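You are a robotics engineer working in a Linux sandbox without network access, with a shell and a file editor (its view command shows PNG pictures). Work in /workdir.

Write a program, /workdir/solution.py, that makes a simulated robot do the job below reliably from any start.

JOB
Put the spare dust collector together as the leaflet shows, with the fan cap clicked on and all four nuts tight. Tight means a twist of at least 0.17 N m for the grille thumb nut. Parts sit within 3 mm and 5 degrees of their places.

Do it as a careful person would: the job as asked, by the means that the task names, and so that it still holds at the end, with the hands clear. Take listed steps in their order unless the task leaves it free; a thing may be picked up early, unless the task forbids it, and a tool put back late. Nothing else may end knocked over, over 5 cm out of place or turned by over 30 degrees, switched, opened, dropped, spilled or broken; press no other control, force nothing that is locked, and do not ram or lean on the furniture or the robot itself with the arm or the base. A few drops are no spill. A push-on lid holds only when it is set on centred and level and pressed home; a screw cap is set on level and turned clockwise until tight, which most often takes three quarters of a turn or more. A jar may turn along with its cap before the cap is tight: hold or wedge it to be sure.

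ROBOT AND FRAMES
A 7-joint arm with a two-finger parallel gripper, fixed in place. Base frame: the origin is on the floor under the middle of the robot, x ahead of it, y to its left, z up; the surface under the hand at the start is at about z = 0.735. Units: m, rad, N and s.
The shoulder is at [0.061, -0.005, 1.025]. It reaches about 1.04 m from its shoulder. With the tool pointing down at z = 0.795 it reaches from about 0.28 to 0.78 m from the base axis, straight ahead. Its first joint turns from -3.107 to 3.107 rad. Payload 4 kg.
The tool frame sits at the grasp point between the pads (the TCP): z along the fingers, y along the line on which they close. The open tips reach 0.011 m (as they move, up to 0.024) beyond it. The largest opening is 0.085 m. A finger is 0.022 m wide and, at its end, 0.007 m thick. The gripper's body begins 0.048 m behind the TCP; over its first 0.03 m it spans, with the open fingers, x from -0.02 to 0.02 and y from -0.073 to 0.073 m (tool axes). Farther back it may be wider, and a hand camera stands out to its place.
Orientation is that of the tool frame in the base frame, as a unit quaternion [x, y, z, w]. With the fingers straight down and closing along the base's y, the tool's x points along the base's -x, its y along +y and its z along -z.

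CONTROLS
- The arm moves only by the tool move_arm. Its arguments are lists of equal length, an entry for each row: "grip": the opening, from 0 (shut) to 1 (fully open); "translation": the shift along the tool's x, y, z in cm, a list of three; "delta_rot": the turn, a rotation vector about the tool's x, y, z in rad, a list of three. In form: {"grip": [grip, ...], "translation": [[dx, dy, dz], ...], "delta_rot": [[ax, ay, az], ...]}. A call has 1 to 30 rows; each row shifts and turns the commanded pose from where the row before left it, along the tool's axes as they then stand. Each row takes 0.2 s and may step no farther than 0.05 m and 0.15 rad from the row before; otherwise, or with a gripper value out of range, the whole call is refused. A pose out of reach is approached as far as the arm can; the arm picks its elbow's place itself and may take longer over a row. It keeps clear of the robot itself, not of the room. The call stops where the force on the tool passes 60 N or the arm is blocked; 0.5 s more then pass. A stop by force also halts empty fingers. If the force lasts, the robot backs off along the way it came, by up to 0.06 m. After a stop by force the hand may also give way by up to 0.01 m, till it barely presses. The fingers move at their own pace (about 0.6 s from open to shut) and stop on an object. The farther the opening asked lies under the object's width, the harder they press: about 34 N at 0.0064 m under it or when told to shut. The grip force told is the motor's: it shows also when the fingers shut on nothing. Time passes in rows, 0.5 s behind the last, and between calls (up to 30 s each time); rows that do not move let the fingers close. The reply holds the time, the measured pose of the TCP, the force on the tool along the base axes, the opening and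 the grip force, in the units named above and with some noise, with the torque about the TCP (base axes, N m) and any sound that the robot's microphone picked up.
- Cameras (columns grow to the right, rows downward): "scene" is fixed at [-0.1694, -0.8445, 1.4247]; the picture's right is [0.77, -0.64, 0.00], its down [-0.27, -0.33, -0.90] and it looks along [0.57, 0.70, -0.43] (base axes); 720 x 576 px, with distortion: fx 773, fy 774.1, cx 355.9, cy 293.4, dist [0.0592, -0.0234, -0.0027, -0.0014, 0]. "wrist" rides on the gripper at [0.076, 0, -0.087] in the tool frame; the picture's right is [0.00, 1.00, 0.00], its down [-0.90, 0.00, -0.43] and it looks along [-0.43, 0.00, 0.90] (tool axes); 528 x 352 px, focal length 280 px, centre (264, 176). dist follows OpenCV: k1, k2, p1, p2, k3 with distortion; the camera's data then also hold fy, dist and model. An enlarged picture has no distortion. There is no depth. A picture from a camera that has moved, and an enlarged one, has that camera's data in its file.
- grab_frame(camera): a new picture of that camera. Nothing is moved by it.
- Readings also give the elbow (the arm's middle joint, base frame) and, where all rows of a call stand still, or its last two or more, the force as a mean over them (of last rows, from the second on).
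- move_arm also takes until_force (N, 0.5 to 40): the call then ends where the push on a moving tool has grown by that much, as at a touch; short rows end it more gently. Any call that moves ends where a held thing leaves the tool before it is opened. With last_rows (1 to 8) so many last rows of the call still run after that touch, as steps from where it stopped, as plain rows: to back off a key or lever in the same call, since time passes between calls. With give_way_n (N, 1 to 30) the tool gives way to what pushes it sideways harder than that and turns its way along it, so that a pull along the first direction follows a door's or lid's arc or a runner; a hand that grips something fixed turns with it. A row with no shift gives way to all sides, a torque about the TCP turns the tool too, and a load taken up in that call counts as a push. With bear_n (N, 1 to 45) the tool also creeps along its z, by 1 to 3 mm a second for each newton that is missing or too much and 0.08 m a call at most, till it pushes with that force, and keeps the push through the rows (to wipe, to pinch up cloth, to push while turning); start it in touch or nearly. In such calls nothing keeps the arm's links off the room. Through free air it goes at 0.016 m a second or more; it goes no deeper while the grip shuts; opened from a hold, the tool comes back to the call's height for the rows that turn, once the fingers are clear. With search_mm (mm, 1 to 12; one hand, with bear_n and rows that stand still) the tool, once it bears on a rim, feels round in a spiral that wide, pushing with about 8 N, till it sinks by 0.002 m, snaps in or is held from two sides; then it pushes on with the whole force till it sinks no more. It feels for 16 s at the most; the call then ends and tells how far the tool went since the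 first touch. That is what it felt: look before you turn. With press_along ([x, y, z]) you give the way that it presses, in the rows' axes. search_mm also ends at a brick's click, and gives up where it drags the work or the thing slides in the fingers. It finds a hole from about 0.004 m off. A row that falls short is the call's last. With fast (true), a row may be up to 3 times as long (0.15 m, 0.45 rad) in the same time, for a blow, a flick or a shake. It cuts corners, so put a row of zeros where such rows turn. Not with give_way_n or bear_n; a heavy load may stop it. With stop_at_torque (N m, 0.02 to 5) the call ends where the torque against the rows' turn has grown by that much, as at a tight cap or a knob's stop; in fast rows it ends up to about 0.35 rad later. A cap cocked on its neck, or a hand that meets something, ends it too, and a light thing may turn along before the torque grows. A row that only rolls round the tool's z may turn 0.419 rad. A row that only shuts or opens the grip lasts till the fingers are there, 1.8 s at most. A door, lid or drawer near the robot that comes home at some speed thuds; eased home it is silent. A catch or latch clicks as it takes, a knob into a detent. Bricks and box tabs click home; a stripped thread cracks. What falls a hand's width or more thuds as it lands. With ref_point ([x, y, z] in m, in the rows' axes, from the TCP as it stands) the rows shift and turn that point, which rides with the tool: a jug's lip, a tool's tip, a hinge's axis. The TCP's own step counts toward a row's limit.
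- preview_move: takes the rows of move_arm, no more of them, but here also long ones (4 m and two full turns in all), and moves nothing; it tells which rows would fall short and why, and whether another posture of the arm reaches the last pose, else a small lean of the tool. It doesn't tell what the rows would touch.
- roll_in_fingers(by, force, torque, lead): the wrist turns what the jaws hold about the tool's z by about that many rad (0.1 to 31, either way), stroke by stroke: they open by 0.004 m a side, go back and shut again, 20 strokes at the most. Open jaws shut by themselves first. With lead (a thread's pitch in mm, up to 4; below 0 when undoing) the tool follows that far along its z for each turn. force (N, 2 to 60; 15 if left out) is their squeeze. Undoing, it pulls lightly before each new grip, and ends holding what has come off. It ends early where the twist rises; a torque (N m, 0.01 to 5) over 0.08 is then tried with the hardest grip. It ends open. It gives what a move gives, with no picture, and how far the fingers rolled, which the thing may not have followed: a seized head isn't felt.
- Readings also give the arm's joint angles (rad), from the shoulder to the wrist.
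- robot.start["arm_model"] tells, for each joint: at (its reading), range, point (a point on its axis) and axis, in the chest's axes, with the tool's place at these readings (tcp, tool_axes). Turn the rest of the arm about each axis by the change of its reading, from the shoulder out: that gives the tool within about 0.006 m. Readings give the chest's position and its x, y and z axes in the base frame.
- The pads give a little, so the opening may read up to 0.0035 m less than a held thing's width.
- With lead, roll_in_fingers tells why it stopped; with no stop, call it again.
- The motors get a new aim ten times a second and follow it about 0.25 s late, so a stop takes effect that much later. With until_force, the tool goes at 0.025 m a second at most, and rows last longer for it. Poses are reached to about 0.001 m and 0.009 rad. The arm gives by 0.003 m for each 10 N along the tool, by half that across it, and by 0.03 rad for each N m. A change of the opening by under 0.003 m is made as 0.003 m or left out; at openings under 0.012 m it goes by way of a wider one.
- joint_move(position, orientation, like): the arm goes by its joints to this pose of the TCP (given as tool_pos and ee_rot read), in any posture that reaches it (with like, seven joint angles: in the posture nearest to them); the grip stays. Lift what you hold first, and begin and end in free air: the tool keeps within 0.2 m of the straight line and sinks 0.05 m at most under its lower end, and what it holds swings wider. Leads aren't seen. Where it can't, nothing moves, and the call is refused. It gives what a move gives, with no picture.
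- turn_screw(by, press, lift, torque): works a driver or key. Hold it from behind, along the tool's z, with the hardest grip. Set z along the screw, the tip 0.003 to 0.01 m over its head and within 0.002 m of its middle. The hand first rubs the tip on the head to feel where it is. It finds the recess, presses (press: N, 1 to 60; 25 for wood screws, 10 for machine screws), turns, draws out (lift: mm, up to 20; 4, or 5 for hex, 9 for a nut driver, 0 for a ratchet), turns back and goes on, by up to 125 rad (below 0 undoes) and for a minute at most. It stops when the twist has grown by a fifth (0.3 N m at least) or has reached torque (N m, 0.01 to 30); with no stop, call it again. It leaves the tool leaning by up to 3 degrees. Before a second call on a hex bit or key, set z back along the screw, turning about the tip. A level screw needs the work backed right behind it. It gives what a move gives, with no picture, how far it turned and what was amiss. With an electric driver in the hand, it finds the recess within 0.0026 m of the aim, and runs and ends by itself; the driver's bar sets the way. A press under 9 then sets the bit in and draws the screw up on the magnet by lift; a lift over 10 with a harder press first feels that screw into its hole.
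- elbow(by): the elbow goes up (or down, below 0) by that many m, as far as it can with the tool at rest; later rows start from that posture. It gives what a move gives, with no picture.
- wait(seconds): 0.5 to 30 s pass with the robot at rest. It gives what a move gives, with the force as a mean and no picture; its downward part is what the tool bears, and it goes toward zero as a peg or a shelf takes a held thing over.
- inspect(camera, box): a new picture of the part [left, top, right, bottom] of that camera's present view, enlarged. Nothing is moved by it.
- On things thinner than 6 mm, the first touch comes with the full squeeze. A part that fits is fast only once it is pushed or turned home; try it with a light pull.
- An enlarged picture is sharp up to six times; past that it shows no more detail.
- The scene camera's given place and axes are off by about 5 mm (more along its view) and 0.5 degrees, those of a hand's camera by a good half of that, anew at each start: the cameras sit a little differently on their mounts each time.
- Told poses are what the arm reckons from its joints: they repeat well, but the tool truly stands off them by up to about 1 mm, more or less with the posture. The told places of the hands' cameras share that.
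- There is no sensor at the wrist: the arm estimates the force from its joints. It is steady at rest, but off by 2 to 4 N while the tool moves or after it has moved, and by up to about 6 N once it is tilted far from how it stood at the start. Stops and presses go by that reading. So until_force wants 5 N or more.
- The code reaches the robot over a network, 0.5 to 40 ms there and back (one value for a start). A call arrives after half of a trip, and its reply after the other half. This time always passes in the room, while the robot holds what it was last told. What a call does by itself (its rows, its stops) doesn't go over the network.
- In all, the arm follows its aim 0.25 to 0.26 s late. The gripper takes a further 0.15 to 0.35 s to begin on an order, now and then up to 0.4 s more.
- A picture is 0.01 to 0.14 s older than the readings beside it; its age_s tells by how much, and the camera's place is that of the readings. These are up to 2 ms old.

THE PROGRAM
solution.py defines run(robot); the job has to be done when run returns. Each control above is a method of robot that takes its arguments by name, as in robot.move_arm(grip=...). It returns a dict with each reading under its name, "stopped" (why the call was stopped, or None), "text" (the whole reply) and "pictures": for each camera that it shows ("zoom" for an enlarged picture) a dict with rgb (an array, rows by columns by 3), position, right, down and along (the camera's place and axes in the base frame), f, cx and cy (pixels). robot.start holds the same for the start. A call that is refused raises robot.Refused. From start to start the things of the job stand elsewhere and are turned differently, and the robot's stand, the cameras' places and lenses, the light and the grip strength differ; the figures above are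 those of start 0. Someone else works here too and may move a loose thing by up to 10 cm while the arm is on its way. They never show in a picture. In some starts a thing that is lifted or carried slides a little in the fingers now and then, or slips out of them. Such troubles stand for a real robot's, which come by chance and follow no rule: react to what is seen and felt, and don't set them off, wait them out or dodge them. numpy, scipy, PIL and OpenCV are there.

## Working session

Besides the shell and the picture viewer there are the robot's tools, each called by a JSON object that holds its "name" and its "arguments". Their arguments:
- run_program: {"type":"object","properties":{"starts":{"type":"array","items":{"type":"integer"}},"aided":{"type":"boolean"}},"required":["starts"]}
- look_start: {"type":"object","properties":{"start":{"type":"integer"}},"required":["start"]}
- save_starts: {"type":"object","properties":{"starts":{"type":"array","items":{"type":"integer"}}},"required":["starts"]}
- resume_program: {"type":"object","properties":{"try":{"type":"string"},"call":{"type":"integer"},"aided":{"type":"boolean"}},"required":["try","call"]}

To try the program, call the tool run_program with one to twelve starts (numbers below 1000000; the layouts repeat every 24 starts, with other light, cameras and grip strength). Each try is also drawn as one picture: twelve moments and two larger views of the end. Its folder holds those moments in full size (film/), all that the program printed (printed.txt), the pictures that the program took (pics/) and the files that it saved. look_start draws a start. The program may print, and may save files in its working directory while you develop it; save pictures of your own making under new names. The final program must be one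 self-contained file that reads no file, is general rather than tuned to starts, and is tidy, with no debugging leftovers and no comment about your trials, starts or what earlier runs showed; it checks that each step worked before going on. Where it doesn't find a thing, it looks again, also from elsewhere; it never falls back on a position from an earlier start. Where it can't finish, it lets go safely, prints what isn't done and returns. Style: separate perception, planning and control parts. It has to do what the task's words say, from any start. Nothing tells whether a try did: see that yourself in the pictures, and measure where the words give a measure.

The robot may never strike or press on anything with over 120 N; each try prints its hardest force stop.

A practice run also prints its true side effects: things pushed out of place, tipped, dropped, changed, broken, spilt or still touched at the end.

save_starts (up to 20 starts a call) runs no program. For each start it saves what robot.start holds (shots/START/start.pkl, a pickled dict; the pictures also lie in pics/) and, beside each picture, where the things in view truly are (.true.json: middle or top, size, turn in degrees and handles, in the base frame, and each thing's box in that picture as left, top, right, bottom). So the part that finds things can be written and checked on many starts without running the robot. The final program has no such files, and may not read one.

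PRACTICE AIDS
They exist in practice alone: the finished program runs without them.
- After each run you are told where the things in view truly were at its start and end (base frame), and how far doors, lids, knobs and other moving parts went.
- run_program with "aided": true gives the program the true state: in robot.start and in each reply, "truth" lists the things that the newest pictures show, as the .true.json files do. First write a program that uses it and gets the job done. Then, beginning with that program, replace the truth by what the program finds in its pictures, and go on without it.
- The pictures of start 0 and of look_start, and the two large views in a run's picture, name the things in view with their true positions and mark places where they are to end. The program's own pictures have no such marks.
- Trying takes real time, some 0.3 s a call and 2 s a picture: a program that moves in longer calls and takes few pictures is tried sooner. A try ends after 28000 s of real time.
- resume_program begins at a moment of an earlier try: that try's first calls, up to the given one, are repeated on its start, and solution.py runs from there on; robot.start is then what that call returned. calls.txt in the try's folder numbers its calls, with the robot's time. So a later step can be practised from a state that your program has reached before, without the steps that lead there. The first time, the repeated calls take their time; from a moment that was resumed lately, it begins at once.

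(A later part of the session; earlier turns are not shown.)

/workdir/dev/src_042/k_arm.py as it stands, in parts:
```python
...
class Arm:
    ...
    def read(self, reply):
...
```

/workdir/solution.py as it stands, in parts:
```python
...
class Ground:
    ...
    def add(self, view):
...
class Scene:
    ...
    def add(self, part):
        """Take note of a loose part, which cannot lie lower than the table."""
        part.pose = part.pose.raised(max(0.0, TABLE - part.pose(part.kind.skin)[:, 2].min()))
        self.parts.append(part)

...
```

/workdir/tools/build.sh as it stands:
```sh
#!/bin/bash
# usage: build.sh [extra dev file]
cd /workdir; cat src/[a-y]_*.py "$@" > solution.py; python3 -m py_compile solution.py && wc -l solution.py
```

{"name": "run_program", "arguments": {"starts": [419,420,421,422,423,424,425,427,428,429,430,431]}}

```text
start 419: the program ran to its end; ended at 1304 s after 680 calls; force stops 0; side effects: none; picture: runs/044_start419/film.png
truly, at the start (base frame, m): dust collector housing middle [0.604, 0.233, 0.784], turned -96.0 degrees; fan motor middle [0.395, 0.457, 0.757], turned -82.0 degrees; fan wheel middle [0.67, 0.42, 0.747], turned 14.0 degrees; spacer sleeve middle [0.612, 0.097, 0.76], turned 21.0 degrees; spacer sleeve middle [0.616, -0.056, 0.764], turned 102.0 degrees; spacer sleeve middle [0.734, 0.165, 0.76], turned -174.0 degrees; spacer sleeve middle [0.724, -0.064, 0.764], turned 124.0 degrees; filter frame middle [0.695, 0.598, 0.75], turned -90.0 degrees; pleated filter middle [0.539, 0.567, 0.747], turned 150.0 degrees; pleated filter middle [0.507, -0.188, 0.747], turned -179.0 degrees; slotted grille middle [0.753, -0.215, 0.756], turned 179.0 degrees; wrist rest middle [0.763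, 0.432, 0.751], turned -90.0 degrees; fan cap middle [0.429, 0.372, 0.74], turned -176.0 degrees; grille thumb nut middle [0.58, 0.01, 0.746], turned 122.0 degrees; grille thumb nut middle [0.582, -0.061, 0.746], turned -91.0 degrees; grille thumb nut middle [0.536, -0.014, 0.746], turned 176.0 degrees
truly, at the end (base frame, m): dust collector housing middle [0.604, 0.232, 0.784], turned -98.0 degrees; filter frame middle [0.604, 0.233, 0.807], turned -98.0 degrees; pleated filter middle [0.6, 0.197, 0.809], turned 82.0 degrees; pleated filter middle [0.609, 0.269, 0.809], turned -97.0 degrees; slotted grille middle [0.605, 0.233, 0.828], turned -98.0 degrees; wrist rest middle [0.666, 0.226, 0.834], turned -98.0 degrees; grille thumb nut middle [0.552, 0.301, 0.829], turned 81.0 degrees; grille thumb nut middle [0.536, 0.18, 0.829], turned -72.0 degrees; grille thumb nut middle [0.657, 0.164, 0.829], turned 139.0 degrees; grille thumb nut middle [0.673, 0.285, 0.829], turned -41.0 degrees; grille parts tray middle [0.633, -0.136, 0.741], turned -91.0 degrees
The dust collector is assembled.

start 420: the program ran to its end; ended at 1298 s after 684 calls; force stops 0; side effects: none; picture: runs/044_start420/film.png
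truly, at the start (base frame, m): dust collector housing middle [0.62, 0.219, 0.784], turned 20.0 degrees; fan motor middle [0.382, 0.565, 0.757], turned 15.0 degrees; fan wheel middle [0.634, 0.426, 0.747], turned 83.0 degrees; spacer sleeve middle [0.778, 0.065, 0.76], turned 123.0 degrees; spacer sleeve middle [0.586, 0.012, 0.764], turned -60.0 degrees; spacer sleeve middle [0.756, 0.142, 0.76], turned 33.0 degrees; spacer sleeve middle [0.757, -0.059, 0.764], turned -139.0 degrees; filter frame middle [0.695, 0.598, 0.75], turned -90.0 degrees; pleated filter middle [0.567, 0.644, 0.747], turned 9.0 degrees; pleated filter middle [0.551, -0.25, 0.747], turned -11.0 degrees; slotted grille middle [0.781, -0.228, 0.754], turned 67.0 degrees; wrist rest middle [0.763, 0.432, 0.751], turned -90.0 degrees; fan cap middle [0.362, 0.366, 0.74], turned -163.0 degrees; grille thumb nut middle [0.533, 0.063, 0.742], turned 94.0 degrees; grille thumb nut middle [0.578, -0.037, 0.746], turned -155.0 degrees; grille thumb nut middle [0.416, -0.201, 0.742], turned 123.0 degrees
truly, at the end (base frame, m): dust collector housing middle [0.62, 0.219, 0.784], turned 20.0 degrees; filter frame middle [0.62, 0.218, 0.807], turned 20.0 degrees; pleated filter middle [0.654, 0.23, 0.809], turned 20.0 degrees; pleated filter middle [0.586, 0.206, 0.809], turned -161.0 degrees; slotted grille middle [0.62, 0.219, 0.828], turned 19.0 degrees; wrist rest middle [0.6, 0.278, 0.834], turned -161.0 degrees; grille thumb nut middle [0.698, 0.181, 0.829], turned 165.0 degrees; grille thumb nut middle [0.542, 0.256, 0.829], turned -134.0 degrees; grille thumb nut middle [0.583, 0.141, 0.829], turned 139.0 degrees; grille thumb nut middle [0.657, 0.296, 0.829], turned -132.0 degrees; fan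 parts tray middle [0.645, 0.53, 0.739], turned -90.0 degrees
The dust collector is assembled.

start 421: the program ran to its end; ended at 1175 s after 623 calls; force stops 0; side effects: none; picture: runs/044_start421/film.png
truly, at the start (base frame, m): dust collector housing middle [0.647, 0.129, 0.784], turned -1.0 degrees; fan motor middle [0.55, 0.358, 0.76], turned -90.0 degrees; fan wheel middle [0.679, 0.379, 0.747], turned -90.0 degrees; spacer sleeve middle [0.638, -0.028, 0.764], turned 68.0 degrees; spacer sleeve middle [0.633, -0.09, 0.764], turned -180.0 degrees; spacer sleeve middle [0.705, 0.251, 0.76], turned -25.0 degrees; spacer sleeve middle [0.628, -0.128, 0.764], turned -68.0 degrees; filter frame middle [0.695, 0.548, 0.75], turned -90.0 degrees; pleated filter middle [0.553, 0.55, 0.747], turned 0.0 degrees; pleated filter middle [0.567, -0.232, 0.747], turned -17.0 degrees; slotted grille middle [0.695, -0.248, 0.756], turned -90.0 degrees; wrist rest middle [0.763, 0.382, 0.751], turned -90.0 degrees; fan cap middle [0.445, 0.521, 0.74], turned -169.0 degrees; grille thumb nut middle [0.589, 0.011, 0.742], turned 12.0 degrees; grille thumb nut middle [0.676, -0.138, 0.746], turned -38.0 degrees; grille thumb nut middle [0.426, -0.025, 0.742], turned -128.0 degrees
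truly, at the end (base frame, m): dust collector housing middle [0.646, 0.127, 0.784], turned -1.0 degrees; filter frame middle [0.646, 0.127, 0.807], turned -1.0 degrees; pleated filter middle [0.681, 0.128, 0.809], turned -1.0 degrees; pleated filter middle [0.61, 0.128, 0.809], turned 179.0 degrees; slotted grille middle [0.646, 0.127, 0.828], turned -1.0 degrees; wrist rest middle [0.647, 0.189, 0.834], turned 180.0 degrees; grille thumb nut middle [0.707, 0.066, 0.829], turned -70.0 degrees; grille thumb nut middle [0.708, 0.188, 0.829], turned 21.0 degrees; grille thumb nut middle [0.585, 0.067, 0.829], turned -95.0 degrees; grille thumb nut middle [0.586, 0.189, 0.829], turned -12.0 degrees; grille parts tray middle [0.645, -0.18, 0.741], turned -90.0 degrees; dust collector leaflet middle [0.909, 0.123, 0.868], turned -88.0 degrees
The dust collector is assembled.

start 422: the program ran to its end; ended at 1159 s after 609 calls; force stops 0; side effects: none; picture: runs/044_start422/film.png
truly, at the start (base frame, m): dust collector housing middle [0.596, 0.112, 0.784], turned -174.0 degrees; fan motor middle [0.556, 0.378, 0.76], turned 156.0 degrees; fan wheel middle [0.679, 0.329, 0.747], turned -90.0 degrees; spacer sleeve middle [0.73, 0.112, 0.76], turned 142.0 degrees; spacer sleeve middle [0.768, -0.15, 0.764], turned -176.0 degrees; spacer sleeve middle [0.757, -0.012, 0.76], turned -162.0 degrees; spacer sleeve middle [0.662, -0.189, 0.764], turned -118.0 degrees; filter frame middle [0.695, 0.498, 0.75], turned -90.0 degrees; pleated filter middle [0.553, 0.5, 0.747], turned 0.0 degrees; pleated filter middle [0.56, -0.239, 0.747], turned 8.0 degrees; slotted grille middle [0.725, -0.316, 0.756], turned -7.0 degrees; wrist rest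 middle [0.763, 0.332, 0.751], turned -90.0 degrees; fan cap middle [0.397, 0.381, 0.74], turned 131.0 degrees; grille thumb nut middle [0.626, -0.159, 0.746], turned -95.0 degrees; grille thumb nut middle [0.705, -0.132, 0.746], turned -105.0 degrees; grille thumb nut middle [0.498, -0.323, 0.746], turned -133.0 degrees
truly, at the end (base frame, m): dust collector housing middle [0.596, 0.113, 0.784], turned -173.0 degrees; filter frame middle [0.597, 0.113, 0.807], turned 6.0 degrees; pleated filter middle [0.633, 0.117, 0.809], turned 6.0 degrees; pleated filter middle [0.562, 0.11, 0.809], turned -173.0 degrees; slotted grille middle [0.597, 0.113, 0.828], turned -173.0 degrees; wrist rest middle [0.604, 0.052, 0.834], turned -173.0 degrees; grille thumb nut middle [0.664, 0.059, 0.829], turned -118.0 degrees; grille thumb nut middle [0.543, 0.045, 0.829], turned -116.0 degrees; grille thumb nut middle [0.529, 0.167, 0.829], turned -117.0 degrees; grille thumb nut middle [0.65, 0.18, 0.829], turned 126.0 degrees; grille parts tray middle [0.635, -0.229, 0.741], turned -91.0 degrees; dust collector leaflet middle [0.909, 0.108, 0.868], turned -88.0 degrees
The dust collector is assembled.

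start 423: the program ran to its end; ended at 1143 s after 629 calls; force stops 0; side effects: none; picture: runs/044_start423/film.png
truly, at the start (base frame, m): dust collector housing middle [0.538, 0.157, 0.784], turned 132.0 degrees; fan motor middle [0.55, 0.526, 0.76], turned -94.0 degrees; fan wheel middle [0.655, 0.396, 0.748], turned -172.0 degrees; spacer sleeve middle [0.734, 0.178, 0.76], turned 70.0 degrees; spacer sleeve middle [0.631, -0.142, 0.764], turned -99.0 degrees; spacer sleeve middle [0.681, 0.262, 0.76], turned 88.0 degrees; spacer sleeve middle [0.694, -0.088, 0.764], turned -153.0 degrees; filter frame middle [0.695, 0.548, 0.75], turned -90.0 degrees; pleated filter middle [0.386, 0.335, 0.743], turned 140.0 degrees; pleated filter middle [0.545, -0.307, 0.747], turned 125.0 degrees; slotted grille middle [0.695, -0.248, 0.756], turned -90.0 degrees; wrist rest middle [0.763, 0.382, 0.751], turned -90.0 degrees; fan cap middle [0.543, 0.45, 0.744], turned 70.0 degrees; grille thumb nut middle [0.576, -0.127, 0.746], turned -95.0 degrees; grille thumb nut middle [0.766, -0.124, 0.746], turned -30.0 degrees; grille thumb nut middle [0.421, -0.014, 0.742], turned 45.0 degrees
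truly, at the end (base frame, m): dust collector housing middle [0.538, 0.155, 0.784], turned 132.0 degrees; filter frame middle [0.538, 0.154, 0.807], turned -48.0 degrees; pleated filter middle [0.562, 0.128, 0.809], turned 132.0 degrees; pleated filter middle [0.514, 0.181, 0.809], turned 132.0 degrees; slotted grille middle [0.539, 0.155, 0.828], turned 132.0 degrees; wrist rest middle [0.493, 0.113, 0.834], turned 132.0 degrees; grille thumb nut middle [0.624, 0.15, 0.829], turned -87.0 degrees; grille thumb nut middle [0.542, 0.241, 0.829], turned -31.0 degrees; grille thumb nut middle [0.533, 0.069, 0.829], turned 35.0 degrees; grille thumb nut middle [0.452, 0.16, 0.829], turned 57.0 degrees; grille parts tray middle [0.645, -0.18, 0.741], turned -90.0 degrees; dust collector leaflet middle [0.9, 0.15, 0.868], turned -90.0 degrees
The dust collector is assembled.

start 424: the program ran to its end; ended at 1279 s after 668 calls; force stops 0; side effects: none; picture: runs/044_start424/film.png
truly, at the start (base frame, m): dust collector housing middle [0.551, 0.261, 0.784], turned -38.0 degrees; fan motor middle [0.361, 0.443, 0.757], turned 112.0 degrees; fan wheel middle [0.679, 0.479, 0.747], turned -90.0 degrees; spacer sleeve middle [0.749, 0.219, 0.76], turned 6.0 degrees; spacer sleeve middle [0.586, 0.055, 0.764], turned -13.0 degrees; spacer sleeve middle [0.663, 0.036, 0.764], turned 39.0 degrees; spacer sleeve middle [0.691, -0.024, 0.764], turned -12.0 degrees; filter frame middle [0.626, 0.636, 0.75], turned 0.0 degrees; pleated filter middle [0.353, 0.604, 0.743], turned -155.0 degrees; pleated filter middle [0.542, -0.103, 0.747], turned 1.0 degrees; slotted grille middle [0.695, -0.148, 0.756], turned -90.0 degrees; wrist rest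 middle [0.763, 0.482, 0.751], turned -90.0 degrees; fan cap middle [0.509, 0.438, 0.744], turned 100.0 degrees; grille thumb nut middle [0.764, 0.008, 0.746], turned 21.0 degrees; grille thumb nut middle [0.587, 0.01, 0.746], turned 61.0 degrees; grille thumb nut middle [0.46, 0.073, 0.742], turned -24.0 degrees
truly, at the end (base frame, m): dust collector housing middle [0.548, 0.262, 0.784], turned -38.0 degrees; filter frame middle [0.547, 0.262, 0.807], turned 142.0 degrees; pleated filter middle [0.519, 0.285, 0.809], turned 141.0 degrees; pleated filter middle [0.575, 0.24, 0.809], turned 142.0 degrees; slotted grille middle [0.547, 0.263, 0.828], turned -38.0 degrees; wrist rest middle [0.587, 0.312, 0.834], turned 142.0 degrees; grille thumb nut middle [0.634, 0.272, 0.829], turned 15.0 degrees; grille thumb nut middle [0.538, 0.348, 0.829], turned 72.0 degrees; grille thumb nut middle [0.558, 0.177, 0.829], turned -44.0 degrees; grille thumb nut middle [0.462, 0.252, 0.829], turned 110.0 degrees; grille parts tray middle [0.645, -0.08, 0.741], turned -90.0 degrees
The dust collector is assembled.

start 425: the program ran to its end; ended at 1304 s after 678 calls; force stops 0; side effects: none; picture: runs/044_start425/film.png
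truly, at the start (base frame, m): dust collector housing middle [0.524, 0.077, 0.784], turned 118.0 degrees; fan motor middle [0.37, 0.349, 0.757], turned 180.0 degrees; fan wheel middle [0.679, 0.329, 0.747], turned -90.0 degrees; spacer sleeve middle [0.678, -0.045, 0.76], turned 163.0 degrees; spacer sleeve middle [0.65, -0.133, 0.764], turned 115.0 degrees; spacer sleeve middle [0.755, -0.109, 0.764], turned 99.0 degrees; spacer sleeve middle [0.78, -0.16, 0.764], turned -37.0 degrees; filter frame middle [0.695, 0.498, 0.75], turned -90.0 degrees; pleated filter middle [0.531, 0.508, 0.747], turned 171.0 degrees; pleated filter middle [0.553, -0.315, 0.747], turned 0.0 degrees; slotted grille middle [0.732, -0.294, 0.756], turned -147.0 degrees; wrist rest middle [0.763, 0.332, 0.751], turned -90.0 degrees; fan cap middle [0.45, 0.459, 0.74], turned -13.0 degrees; grille thumb nut middle [0.584, -0.075, 0.746], turned -124.0 degrees; grille thumb nut middle [0.588, -0.184, 0.746], turned -147.0 degrees; grille thumb nut middle [0.536, -0.238, 0.746], turned -175.0 degrees
truly, at the end (base frame, m): dust collector housing middle [0.524, 0.076, 0.784], turned 117.0 degrees; filter frame middle [0.524, 0.076, 0.807], turned -63.0 degrees; pleated filter middle [0.508, 0.108, 0.809], turned 118.0 degrees; pleated filter middle [0.541, 0.044, 0.809], turned 117.0 degrees; slotted grille middle [0.525, 0.077, 0.828], turned 117.0 degrees; wrist rest middle [0.47, 0.048, 0.834], turned 118.0 degrees; grille thumb nut middle [0.55, 0.159, 0.829], turned -37.0 degrees; grille thumb nut middle [0.442, 0.102, 0.829], turned -66.0 degrees; grille thumb nut middle [0.606, 0.05, 0.829], turned 174.0 degrees; grille thumb nut middle [0.498, -0.006, 0.829], turned -9.0 degrees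; grille parts tray middle [0.645, -0.23, 0.741], turned -90.0 degrees; dust collector leaflet middle [0.914, 0.121, 0.868], turned -91.0 degrees
The dust collector is assembled.

start 427: the program ran to its end; ended at 1273 s after 688 calls; force stops 0; side effects: none; picture: runs/044_start427/film.png
truly, at the start (base frame, m): dust collector housing middle [0.623, 0.065, 0.784], turned 2.0 degrees; fan motor middle [0.383, 0.267, 0.757], turned -81.0 degrees; fan wheel middle [0.639, 0.284, 0.747], turned -56.0 degrees; spacer sleeve middle [0.709, -0.134, 0.764], turned 167.0 degrees; spacer sleeve middle [0.769, -0.237, 0.764], turned 39.0 degrees; spacer sleeve middle [0.735, -0.052, 0.76], turned -99.0 degrees; spacer sleeve middle [0.636, -0.223, 0.764], turned 59.0 degrees; filter frame middle [0.695, 0.448, 0.75], turned -90.0 degrees; pleated filter middle [0.419, 0.374, 0.743], turned 4.0 degrees; pleated filter middle [0.553, -0.365, 0.747], turned 0.0 degrees; slotted grille middle [0.695, -0.348, 0.756], turned -90.0 degrees; wrist rest middle [0.763, 0.282, 0.751], turned -90.0 degrees; fan cap middle [0.517, 0.23, 0.744], turned -50.0 degrees; grille thumb nut middle [0.576, -0.203, 0.746], turned -89.0 degrees; grille thumb nut middle [0.546, -0.086, 0.742], turned 57.0 degrees; grille thumb nut middle [0.44, -0.339, 0.742], turned -147.0 degrees
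truly, at the end (base frame, m): dust collector housing middle [0.622, 0.065, 0.784], turned 2.0 degrees; filter frame middle [0.621, 0.065, 0.807], turned 2.0 degrees; pleated filter middle [0.657, 0.067, 0.809], turned 2.0 degrees; pleated filter middle [0.585, 0.064, 0.809], turned -178.0 degrees; slotted grille middle [0.621, 0.066, 0.828], turned 2.0 degrees; wrist rest middle [0.62, 0.128, 0.834], turned -178.0 degrees; grille thumb nut middle [0.681, 0.128, 0.829], turned -5.0 degrees; grille thumb nut middle [0.685, 0.006, 0.829], turned 120.0 degrees; grille thumb nut middle [0.563, 0.003, 0.829], turned 174.0 degrees; grille thumb nut middle [0.559, 0.124, 0.829], turned 22.0 degrees; fan parts tray middle [0.647, 0.383, 0.739], turned -90.0 degrees; dust collector leaflet middle [0.918, 0.051, 0.868], turned -89.0 degrees
The dust collector is assembled.

start 428: the program ran to its end; ended at 1263 s after 676 calls; force stops 0; side effects: none; picture: runs/044_start428/film.png
truly, at the start (base frame, m): dust collector housing middle [0.621, 0.351, 0.784], turned -153.0 degrees; fan motor middle [0.542, 0.535, 0.76], turned -85.0 degrees; fan wheel middle [0.649, 0.58, 0.747], turned -49.0 degrees; spacer sleeve middle [0.766, 0.164, 0.764], turned -79.0 degrees; spacer sleeve middle [0.636, 0.129, 0.764], turned -1.0 degrees; spacer sleeve middle [0.671, 0.18, 0.764], turned -165.0 degrees; spacer sleeve middle [0.721, 0.061, 0.764], turned -41.0 degrees; filter frame middle [0.695, 0.748, 0.75], turned -90.0 degrees; pleated filter middle [0.425, 0.562, 0.743], turned 178.0 degrees; pleated filter middle [0.543, -0.085, 0.747], turned -162.0 degrees; slotted grille middle [0.741, -0.078, 0.756], turned 160.0 degrees; wrist rest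 middle [0.763, 0.582, 0.751], turned -90.0 degrees; fan cap middle [0.342, 0.531, 0.74], turned -94.0 degrees; grille thumb nut middle [0.605, 0.008, 0.746], turned -62.0 degrees; grille thumb nut middle [0.774, 0.118, 0.746], turned -80.0 degrees; grille thumb nut middle [0.537, 0.152, 0.746], turned -90.0 degrees
truly, at the end (base frame, m): dust collector housing middle [0.609, 0.31, 0.784], turned -151.0 degrees; filter frame middle [0.61, 0.31, 0.807], turned -151.0 degrees; pleated filter middle [0.578, 0.293, 0.809], turned -151.0 degrees; pleated filter middle [0.641, 0.328, 0.809], turned 28.0 degrees; slotted grille middle [0.61, 0.31, 0.828], turned -152.0 degrees; wrist rest middle [0.64, 0.256, 0.834], turned -152.0 degrees; grille thumb nut middle [0.634, 0.392, 0.829], turned -11.0 degrees; grille thumb nut middle [0.527, 0.334, 0.829], turned -41.0 degrees; grille thumb nut middle [0.692, 0.285, 0.829], turned -102.0 degrees; grille thumb nut middle [0.585, 0.227, 0.829], turned -39.0 degrees; grille parts tray middle [0.645, 0.02, 0.741], turned -90.0 degrees
The dust collector is assembled.

start 429: the program ran to its end; ended at 1118 s after 606 calls; force stops 0; side effects: none; picture: runs/044_start429/film.png
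truly, at the start (base frame, m): dust collector housing middle [0.616, 0.079, 0.784], turned -116.0 degrees; fan motor middle [0.463, 0.411, 0.757], turned -77.0 degrees; fan wheel middle [0.679, 0.329, 0.747], turned -90.0 degrees; spacer sleeve middle [0.707, -0.1, 0.764], turned 48.0 degrees; spacer sleeve middle [0.689, -0.139, 0.764], turned -38.0 degrees; spacer sleeve middle [0.775, 0.083, 0.76], turned 91.0 degrees; spacer sleeve middle [0.694, -0.176, 0.764], turned -120.0 degrees; filter frame middle [0.695, 0.498, 0.75], turned -90.0 degrees; pleated filter middle [0.552, 0.363, 0.747], turned 30.0 degrees; pleated filter middle [0.532, -0.172, 0.747], turned -1.0 degrees; slotted grille middle [0.695, -0.298, 0.756], turned -90.0 degrees; wrist rest middle [0.763, 0.332, 0.751], turned -90.0 degrees; fan cap middle [0.457, 0.509, 0.74], turned -36.0 degrees; grille thumb nut middle [0.593, -0.098, 0.746], turned -90.0 degrees; grille thumb nut middle [0.583, -0.19, 0.746], turned -122.0 degrees; grille thumb nut middle [0.53, -0.287, 0.746], turned 146.0 degrees
truly, at the end (base frame, m): dust collector housing middle [0.615, 0.08, 0.784], turned -115.0 degrees; filter frame middle [0.615, 0.08, 0.807], turned -115.0 degrees; pleated filter middle [0.63, 0.112, 0.809], turned -115.0 degrees; pleated filter middle [0.599, 0.047, 0.809], turned 65.0 degrees; slotted grille middle [0.615, 0.08, 0.828], turned -115.0 degrees; wrist rest middle [0.671, 0.053, 0.834], turned -115.0 degrees; grille thumb nut middle [0.586, 0.161, 0.829], turned -87.0 degrees; grille thumb nut middle [0.696, 0.109, 0.829], turned -113.0 degrees; grille thumb nut middle [0.644, -0.001, 0.829], turned 116.0 degrees; grille thumb nut middle [0.534, 0.051, 0.829], turned 52.0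 degrees; grille parts tray middle [0.645, -0.23, 0.741], turned -90.0 degrees; dust collector leaflet middle [0.91, 0.114, 0.868], turned -93.0 degrees
The dust collector is assembled.

start 430: the program ran to its end; ended at 1360 s after 737 calls; force stops 0; side effects: none; picture: runs/044_start430/film.png
truly, at the start (base frame, m): dust collector housing middle [0.543, 0.247, 0.784], turned 2.0 degrees; fan motor middle [0.362, 0.445, 0.757], turned -21.0 degrees; fan wheel middle [0.679, 0.479, 0.747], turned -90.0 degrees; spacer sleeve middle [0.695, 0.03, 0.764], turned -59.0 degrees; spacer sleeve middle [0.646, -0.058, 0.764], turned -1.0 degrees; spacer sleeve middle [0.637, 0.119, 0.76], turned -1.0 degrees; spacer sleeve middle [0.716, -0.052, 0.764], turned -119.0 degrees; filter frame middle [0.695, 0.648, 0.75], turned -90.0 degrees; pleated filter middle [0.574, 0.684, 0.747], turned 6.0 degrees; pleated filter middle [0.537, -0.129, 0.747], turned -44.0 degrees; slotted grille middle [0.689, -0.166, 0.756], turned -90.0 degrees; wrist rest middle [0.763, 0.482, 0.751], turned -90.0 degrees; fan cap middle [0.407, 0.52, 0.74], turned -61.0 degrees; grille thumb nut middle [0.589, 0.035, 0.746], turned -90.0 degrees; grille thumb nut middle [0.589, -0.023, 0.746], turned -90.0 degrees; grille thumb nut middle [0.547, 0.049, 0.746], turned -58.0 degrees
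truly, at the end (base frame, m): dust collector housing middle [0.541, 0.247, 0.784], turned 2.0 degrees; filter frame middle [0.541, 0.247, 0.807], turned 2.0 degrees; pleated filter middle [0.577, 0.248, 0.809], turned 2.0 degrees; pleated filter middle [0.505, 0.246, 0.809], turned 2.0 degrees; slotted grille middle [0.541, 0.247, 0.828], turned 2.0 degrees; wrist rest middle [0.538, 0.309, 0.834], turned -178.0 degrees; grille thumb nut middle [0.6, 0.31, 0.829], turned -100.0 degrees; grille thumb nut middle [0.483, 0.183, 0.829], turned -96.0 degrees; grille thumb nut middle [0.605, 0.188, 0.829], turned -128.0 degrees; grille thumb nut middle [0.478, 0.305, 0.829], turned -67.0 degrees; grille parts tray middle [0.64, -0.097, 0.741], turned -90.0 degrees
The dust collector is assembled.

start 431: the program ran to its end; ended at 1261 s after 677 calls; force stops 0; side effects: none; picture: runs/044_start431/film.png
truly, at the start (base frame, m): dust collector housing middle [0.595, 0.108, 0.784], turned -22.0 degrees; fan motor middle [0.424, 0.401, 0.757], turned 17.0 degrees; fan wheel middle [0.679, 0.329, 0.748], turned -90.0 degrees; spacer sleeve middle [0.739, 0.0, 0.76], turned -53.0 degrees; spacer sleeve middle [0.673, -0.175, 0.764], turned 145.0 degrees; spacer sleeve middle [0.629, -0.036, 0.76], turned -116.0 degrees; spacer sleeve middle [0.586, -0.036, 0.76], turned 145.0 degrees; filter frame middle [0.615, 0.495, 0.75], turned -4.0 degrees; pleated filter middle [0.405, 0.269, 0.743], turned 83.0 degrees; pleated filter middle [0.573, -0.243, 0.747], turned 2.0 degrees; slotted grille middle [0.786, -0.31, 0.754], turned 161.0 degrees; wrist rest middle [0.744, 0.436, 0.751], turned -90.0 degrees; fan cap middle [0.366, 0.341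, 0.74], turned 141.0 degrees; grille thumb nut middle [0.65, -0.288, 0.746], turned 153.0 degrees; grille thumb nut middle [0.592, -0.33, 0.746], turned 53.0 degrees; grille thumb nut middle [0.415, -0.066, 0.742], turned -11.0 degrees
truly, at the end (base frame, m): dust collector housing middle [0.594, 0.107, 0.784], turned -23.0 degrees; filter frame middle [0.593, 0.107, 0.807], turned -23.0 degrees; pleated filter middle [0.561, 0.122, 0.809], turned 157.0 degrees; pleated filter middle [0.626, 0.093, 0.809], turned 157.0 degrees; slotted grille middle [0.594, 0.107, 0.828], turned -24.0 degrees; wrist rest middle [0.618, 0.164, 0.834], turned 156.0 degrees; grille thumb nut middle [0.674, 0.139, 0.829], turned 152.0 degrees; grille thumb nut middle [0.626, 0.027, 0.829], turned 63.0 degrees; grille thumb nut middle [0.562, 0.187, 0.829], turned 29.0 degrees; grille thumb nut middle [0.514, 0.075, 0.829], turned 35.0 degrees; fan parts tray middle [0.645, 0.43, 0.739], turned -90.0 degrees; dust collector leaflet middle [0.911, 0.108, 0.868], turned -90.0 degrees
The dust collector is assembled.
```

```bash
cd /workdir && cp -r src dev/src_044; for r in runs/044_*; do echo $r feel $(grep -c "feel_for" $r/log.txt) tf $(grep -c "tighten False" $r/log.txt) $(grep -o -E "heard: [a-z]*" $r/log.txt | sort | uniq -c | tr '\n' ' '); grep -E "install SETBACK|left the tool|examine.*t[1-9][0-9]|trace False|CRASH" $r/log.txt | cut -c1-130; done; grep -h "tighten" runs/04[234]_*/log.txt | awk '{print $5,$6}' | sort | uniq -c
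```

```text
runs/044_start419 feel 2 tf 0 1 heard: snap
#203 t333 r617    TEXT stopped in row 4: the held thing left the tool; the commanded pose is now the measured one F [-1.  -2.   0.
#203 t333 r617 install SETBACK the arm was stopped on its way
#244 t424 r721    TEXT stopped in row 8: the held thing left the tool; the commanded pose is now the measured one F [-1.8 -2.1  0.
#244 t424 r721 install SETBACK the arm was stopped on its way
runs/044_start420 feel 0 tf 0 1 heard: snap
#203 t330 r618 install SETBACK the fingers met something beside the filter frame
runs/044_start421 feel 2 tf 0 1 heard: snap
runs/044_start422 feel 1 tf 0 1 heard: snap
runs/044_start423 feel 3 tf 0 1 heard: snap
runs/044_start424 feel 0 tf 0 1 heard: snap
#211 t360 r662 install SETBACK the filter frame is not between the fingers
runs/044_start425 feel 2 tf 3 1 heard: snap
runs/044_start427 feel 1 tf 0 1 heard: snap
#235 t392 r722    TEXT stopped in row 5: the held thing left the tool; the commanded pose is now the measured one F [ 0.9 -0.7 -0.
#235 t392 r722 install SETBACK the arm was stopped on its way
#250 t415 r750 examine 0.98 filter mid [412.85 373.57  20.47] y13 t90 
#627 t1184 r2162 install SETBACK the wrist rest is not between the fingers
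runs/044_start428 feel 3 tf 0 1 heard: snap
runs/044_start429 feel 1 tf 0 1 heard: snap
runs/044_start430 feel 0 tf 0 1 heard: snap
#316 t502 r768    TEXT stopped in row 5: the held thing left the tool; the commanded pose is now the measured one F [ 1.9  0.  -1.
#316 t502 r768 install SETBACK the arm was stopped on its way
#672 t1233 r2065    TEXT stopped in row 13: the held thing left the tool; the commanded pose is now the measured one F [1.7 0.7 0.
#672 t1233 r2065 install SETBACK the arm was stopped on its way
#690 t1276 r2114 examine 0.97 wrist rest mid [637.27 486.72  19.65] y-108 t92 
runs/044_start431 feel 0 tf 0 1 heard: snap
#90 t179 r455 install SETBACK the fan cap is not between the fingers
#640 t1219 r2144    TEXT stopped in row 3: the held thing left the tool; the commanded pose is now the measured one F [ 0.   1.9 -
#641 t1219 r2145 install SETBACK the wrist rest has left the fingers
      1 False 0.22
      9 False 0.24
      1 True 0.21
      8 True 0.22
    131 True 0.24
```

```bash
cd /workdir && grep -v elbow runs/044_start420/log.txt | grep -B4 -A8 "install SETBACK" | cut -c1-190; for s in 044_start425 043_start410; do echo == $s; grep -B2 "tighten" runs/$s/log.txt | grep -v "^--" | cut -c1-220; done
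```

```text
#199 t324 r613 fetch True
#201 t326 r615   match v201 filter frame: sup 0.89 share 0.68 d [ 0.16 -1.25 -2.52] [-0.06 -0.25 -0.02] surprise 1.1 [379.2 241.6 -0.5 y179.9 t0.3]
#203 t330 r618    TEXT stopped in row 10: the force on the tool changed by as much as was asked; the commanded pose now lies on the row's line, as far along as the tool got F [-1.6 -3.   0.3
#203 t330 r618 take SETBACK the fingers met something beside the filter frame
#203 t330 r618 install SETBACK the fingers met something beside the filter frame
#203 t330 r618 put_back 
#218 t379 r693 examine 0.99 filter frame mid [359.53 164.18  11.29] y1 t0 
#218 t379 r693 trace True 0 filter frame near [379.1  241.6  746.01] 
#249 t428 r776 find_parts sing[621.2 218.4 -0.8 y20.0 t0.1] heel[621.4 219.1 29.5 y19.8 t0.2] otor[621.6 218.9 10.3 y20.0 t0.3] eeve[543.1 255.6 10.3 y20.2 t0.1] eeve[658.5 297.1 10.2 y19.8 
#251 t437 r783   match v251 filter frame: sup 0.92 share 0.67 d [-0.3   0.47 -0.56] [ 0.05 -0.16  0.07] surprise 0.3 [359.3 164.6 -0.2 y0.6 t0.3]
#254 t441 r787   match v254 filter frame: sup 0.90 share 0.61 d [-0.46  0.28 -0.02] [-0.06  0.06 -0.01] surprise 2.3 [358.8 164.9 -0.2 y0.6 t0.3]
#255 t443 r788 take filter frame from tilt 1 pitch 0 skew 0 at [0. 0.] cost 0.00 w 4.0 ff 21.7 in-hand offset [-0.    0.11 -0.14] [-0.13 -0.    0.  ] q [ 0.41  0.59 -0.13  2.2   0.22  0.35  
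#257 t444 r790   match v257 filter frame: sup 0.89 share 0.64 d [-0.22  0.25 -0.42] [-0.01  0.22  0.15] surprise 1.6 [359.8 164.7 19.5 y0.7 t0.4]
== 044_start425
#333 t569 r1028 roll 0.4 F [-0.3 -2.2  2.3] Mz 0.13 sw 0.98 w 24.7 ff 25.6
#335 t584 r1069    TEXT fingers rolled: 0.593 / strokes: 2 F [ 0.94 -0.42  1.16] w 37.7
#335 t584 r1069 tighten False 0.24
#357 t623 r1143 roll 0.4 F [-0.7 -3.3  1.4] Mz 0.16 sw 0.94 w 24.7 ff 25.5
#359 t636 r1173    TEXT fingers rolled: 0.035 / strokes: 2 / stopped: the twist at the wrist rose to the torque asked for F [ 1.21 -0.61  0.67] w 37.9
#359 t636 r1173 tighten True 0.22
#436 t793 r1453 roll 0.4 F [1.3 0.6 1.4] Mz 0.17 sw 0.87 w 24.5 ff 25.7
#438 t808 r1492    TEXT fingers rolled: 0.593 / strokes: 2 F [ 1.29 -0.85 -0.25] w 36.7
#438 t808 r1492 tighten False 0.24
#460 t849 r1573 roll 0.4 F [-1.3 -3.   1.6] Mz 0.12 sw 0.82 w 24.5 ff 25.9
#462 t862 r1604    TEXT fingers rolled: 0.017 / strokes: 2 / stopped: the twist at the wrist rose to the torque asked for F [ 0.93 -0.37 -0.37] w 37.7
#462 t862 r1604 tighten True 0.22
#538 t1014 r1910 roll 0.4 F [-1.5 -2.4  1.2] Mz 0.19 sw 0.87 w 24.5 ff 26.6
#540 t1027 r1961    TEXT fingers rolled: 0.035 / strokes: 2 / stopped: the twist at the wrist rose to the torque asked for F [ 0.78 -0.53  1.46] w 37.7
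#540 t1027 r1961 tighten True 0.24
#617 t1183 r2352 roll 0.4 F [ 1.  -2.8  1.2] Mz 0.21 sw 0.89 w 24.5 ff 25.2
#619 t1199 r2406    TEXT fingers rolled: 0.593 / strokes: 2 F [ 1.21 -0.86  0.67] w 36.7
#619 t1199 r2406 tighten False 0.24
#641 t1238 r2504 roll 0.4 F [ 1.  -0.4  0.7] Mz 0.17 sw 0.86 w 24.5 ff 25.9
#643 t1251 r2554    TEXT fingers rolled: 0.035 / strokes: 2 / stopped: the twist at the wrist rose to the torque asked for F [ 1.22 -0.5   1.03] w 37.7
#643 t1251 r2554 tighten True 0.22
== 043_start410
#415 t703 r1077 roll 0.4 F [-0.9 -0.6  2.6] Mz 0.16 sw 0.95 w 24.7 ff 23.9
#417 t718 r1114    TEXT fingers rolled: 0.593 / strokes: 2 F [-0.67 -0.17  2.17] w 38.0
#417 t718 r1114 tighten False 0.24
#439 t758 r1176 roll 0.4 F [ 0.  -0.5  2.9] Mz 0.05 sw 0.91 w 24.7 ff 23.6
#441 t772 r1206    TEXT fingers rolled: 0.262 / strokes: 2 / stopped: the twist at the wrist rose to the torque asked for F [-0.55 -0.45  3.43] w 37.7
#441 t772 r1206 tighten True 0.22
#516 t922 r1472 roll 0.4 F [ 0.8 -0.3  1.9] Mz 0.08 sw 0.78 w 24.7 ff 23.6
#518 t938 r1515    TEXT fingers rolled: 0.384 / strokes: 2 / stopped: the twist at the wrist rose to the torque asked for F [-0.21 -0.87  1.61] w 37.7
#518 t938 r1515 tighten True 0.24
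#594 t1092 r1826 roll 0.4 F [ 0.1 -1.3  1.3] Mz 0.00 sw 0.80 w 24.7 ff 23.3
#596 t1107 r1866    TEXT fingers rolled: 0.593 / strokes: 2 F [-0.02 -0.87  2.99] w 36.9
#596 t1107 r1866 tighten False 0.24
#618 t1148 r1945 roll 0.4 F [0.  0.4 3.3] Mz 0.10 sw 0.93 w 24.7 ff 24.1
#620 t1160 r1978    TEXT fingers rolled: 0.035 / strokes: 2 / stopped: the twist at the wrist rose to the torque asked for F [-1.06  0.59  3.14] w 37.7
#620 t1160 r1978 tighten True 0.22
#696 t1313 r2255 roll 0.4 F [-1.4  1.1  1.4] Mz 0.07 sw 0.84 w 24.7 ff 24.1
#698 t1326 r2290    TEXT fingers rolled: 0.017 / strokes: 2 / stopped: the twist at the wrist rose to the torque asked for F [-0.73  0.23  1.66] w 37.7
#698 t1326 r2290 tighten True 0.24
```

```bash
cd /workdir && python3 - <<'EOF'
import glob,re,numpy as np
R=[]
for f in sorted(glob.glob('runs/0[34]*/log.txt')):
    t=open(f).read()
    ff=[float(x) for x in re.findall(r'roll 0.4 .* ff ([\d.]+)',t)]
    if ff: R.append((round(np.mean(ff),1),f.split('/')[1],''.join(x[0] for x in re.findall(r'tighten (True|False)',t))))
R.sort(); print(len(R),[r[0].item() for r in R]); 
for r in R[:14]: print(*r)
EOF
```

```text
77 [22.9, 22.9, 23.8, 23.9, 24.0, 24.7, 24.7, 24.7, 24.9, 25.6, 25.6, 25.7, 25.8, 25.8, 25.8, 25.9, 25.9, 26.2, 26.7, 26.7, 26.8, 26.8, 26.9, 26.9, 27.0, 27.7, 27.8, 27.9, 28.7, 28.8, 28.8, 28.8, 28.8, 29.8, 30.4, 30.6, 30.6, 30.6, 30.8, 30.8, 30.9, 31.4, 31.5, 31.8, 31.8, 31.9, 32.0, 32.8, 33.8, 33.8, 34.0, 34.0, 34.6, 34.6, 34.7, 34.9, 35.0, 35.6, 36.7, 36.7, 36.9, 37.7, 37.8, 37.9, 37.9, 37.9, 39.0, 39.6, 39.7, 39.8, 40.6, 40.9, 41.6, 41.7, 41.8, 43.7, 44.8]
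22.9 037_start384 TTFTFT
22.9 043_start413 TTTT
23.8 043_start410 FTTFTT
23.9 030_start208 TTTT
24.0 031_start315 FTTTT
24.7 033_start356 TTT
24.7 042_start399 TTTT
24.7 044_start420 TTTT
24.9 042_start396 TFTTFFT
25.6 033_start357 TTFTT
25.6 033_start358 TTTT
25.7 033_start350 TTTFFFFFFFFT
25.8 037_start385 TTTT
25.8 044_start422 TTTT
```

```bash
cd /workdir && tools/build.sh && awk 'length>110' solution.py; python3 - <<'EOF'
import ast,collections,re
src=open('solution.py').read(); tree=ast.parse(src)
words=collections.Counter(re.findall(r'[A-Za-z_]\w*',src))
defs=set(); loads=set(); stores=set()
for n in ast.walk(tree):
    if isinstance(n,(ast.FunctionDef,ast.ClassDef)): defs.add(n.name)
    if isinstance(n,ast.Attribute): (loads if isinstance(n.ctx,ast.Load) else stores).add(n.attr)
    if isinstance(n,ast.Name): (loads if isinstance(n.ctx,ast.Load) else stores).add(n.id)
print('never read:',sorted((defs|stores)-loads))
for f in ast.walk(tree):
    if isinstance(f,ast.FunctionDef):
        used={n.id for n in ast.walk(f) if isinstance(n,ast.Name) and isinstance(n.ctx,ast.Load)}
        st={n.id for n in ast.walk(f) if isinstance(n,ast.Name) and isinstance(n.ctx,ast.Store)}|{a.arg for a in f.args.args}
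        u=st-used-{'_','self'}
        if u: print(f.name,u)
EOF
grep -n -E "open\(|pickle|imwrite|truth|print\(|time\." solution.py; grep -n "#" solution.py | grep -v "====" 
```

```text
2388 solution.py
never read: ['_', '__call__', '__matmul__']
depth {'half', 'radius'}
2377:            print(f"The hand could not be cleared: {setback}.")
2385:        print(f"Stopped: {failure}.")
2388:    print(f"Not done: {', '.join(left)}." if left else "The dust collector is assembled.")
21:# Geometry
105:# Part models
290:# Ways in which a part can lie, as rotation vectors (x, y).
462:# Perception
1052:# Planning
1225:# The first grip of each kind leaves the fingers room at the part's seat.
1533:# Control
1583:            # Rows add to a commanded pose that is never told: keep the record of it from drifting.
1662:# Camera distance, spin, and the arcs' radii, span and spacing, for a first and a closer search.
1706:                    if kind is HOUSING:  # further views would not agree before the camera is calibrated
2062:# The job
2066:TIGHT = 0.17  # N m
2336:                # Later seats count from the part's axes, so these have to be the housing's.
2384:    except Exception as failure:  # whatever ends the job, the hand still has to let go safely
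```

```bash
cd /workdir && cp solution.py dev/final_045.py && rm -rf runs/042_*/pics && md5sum solution.py
```

```text
bceb745d6cd4b2353c3c54d8762c7a3a  solution.py
```

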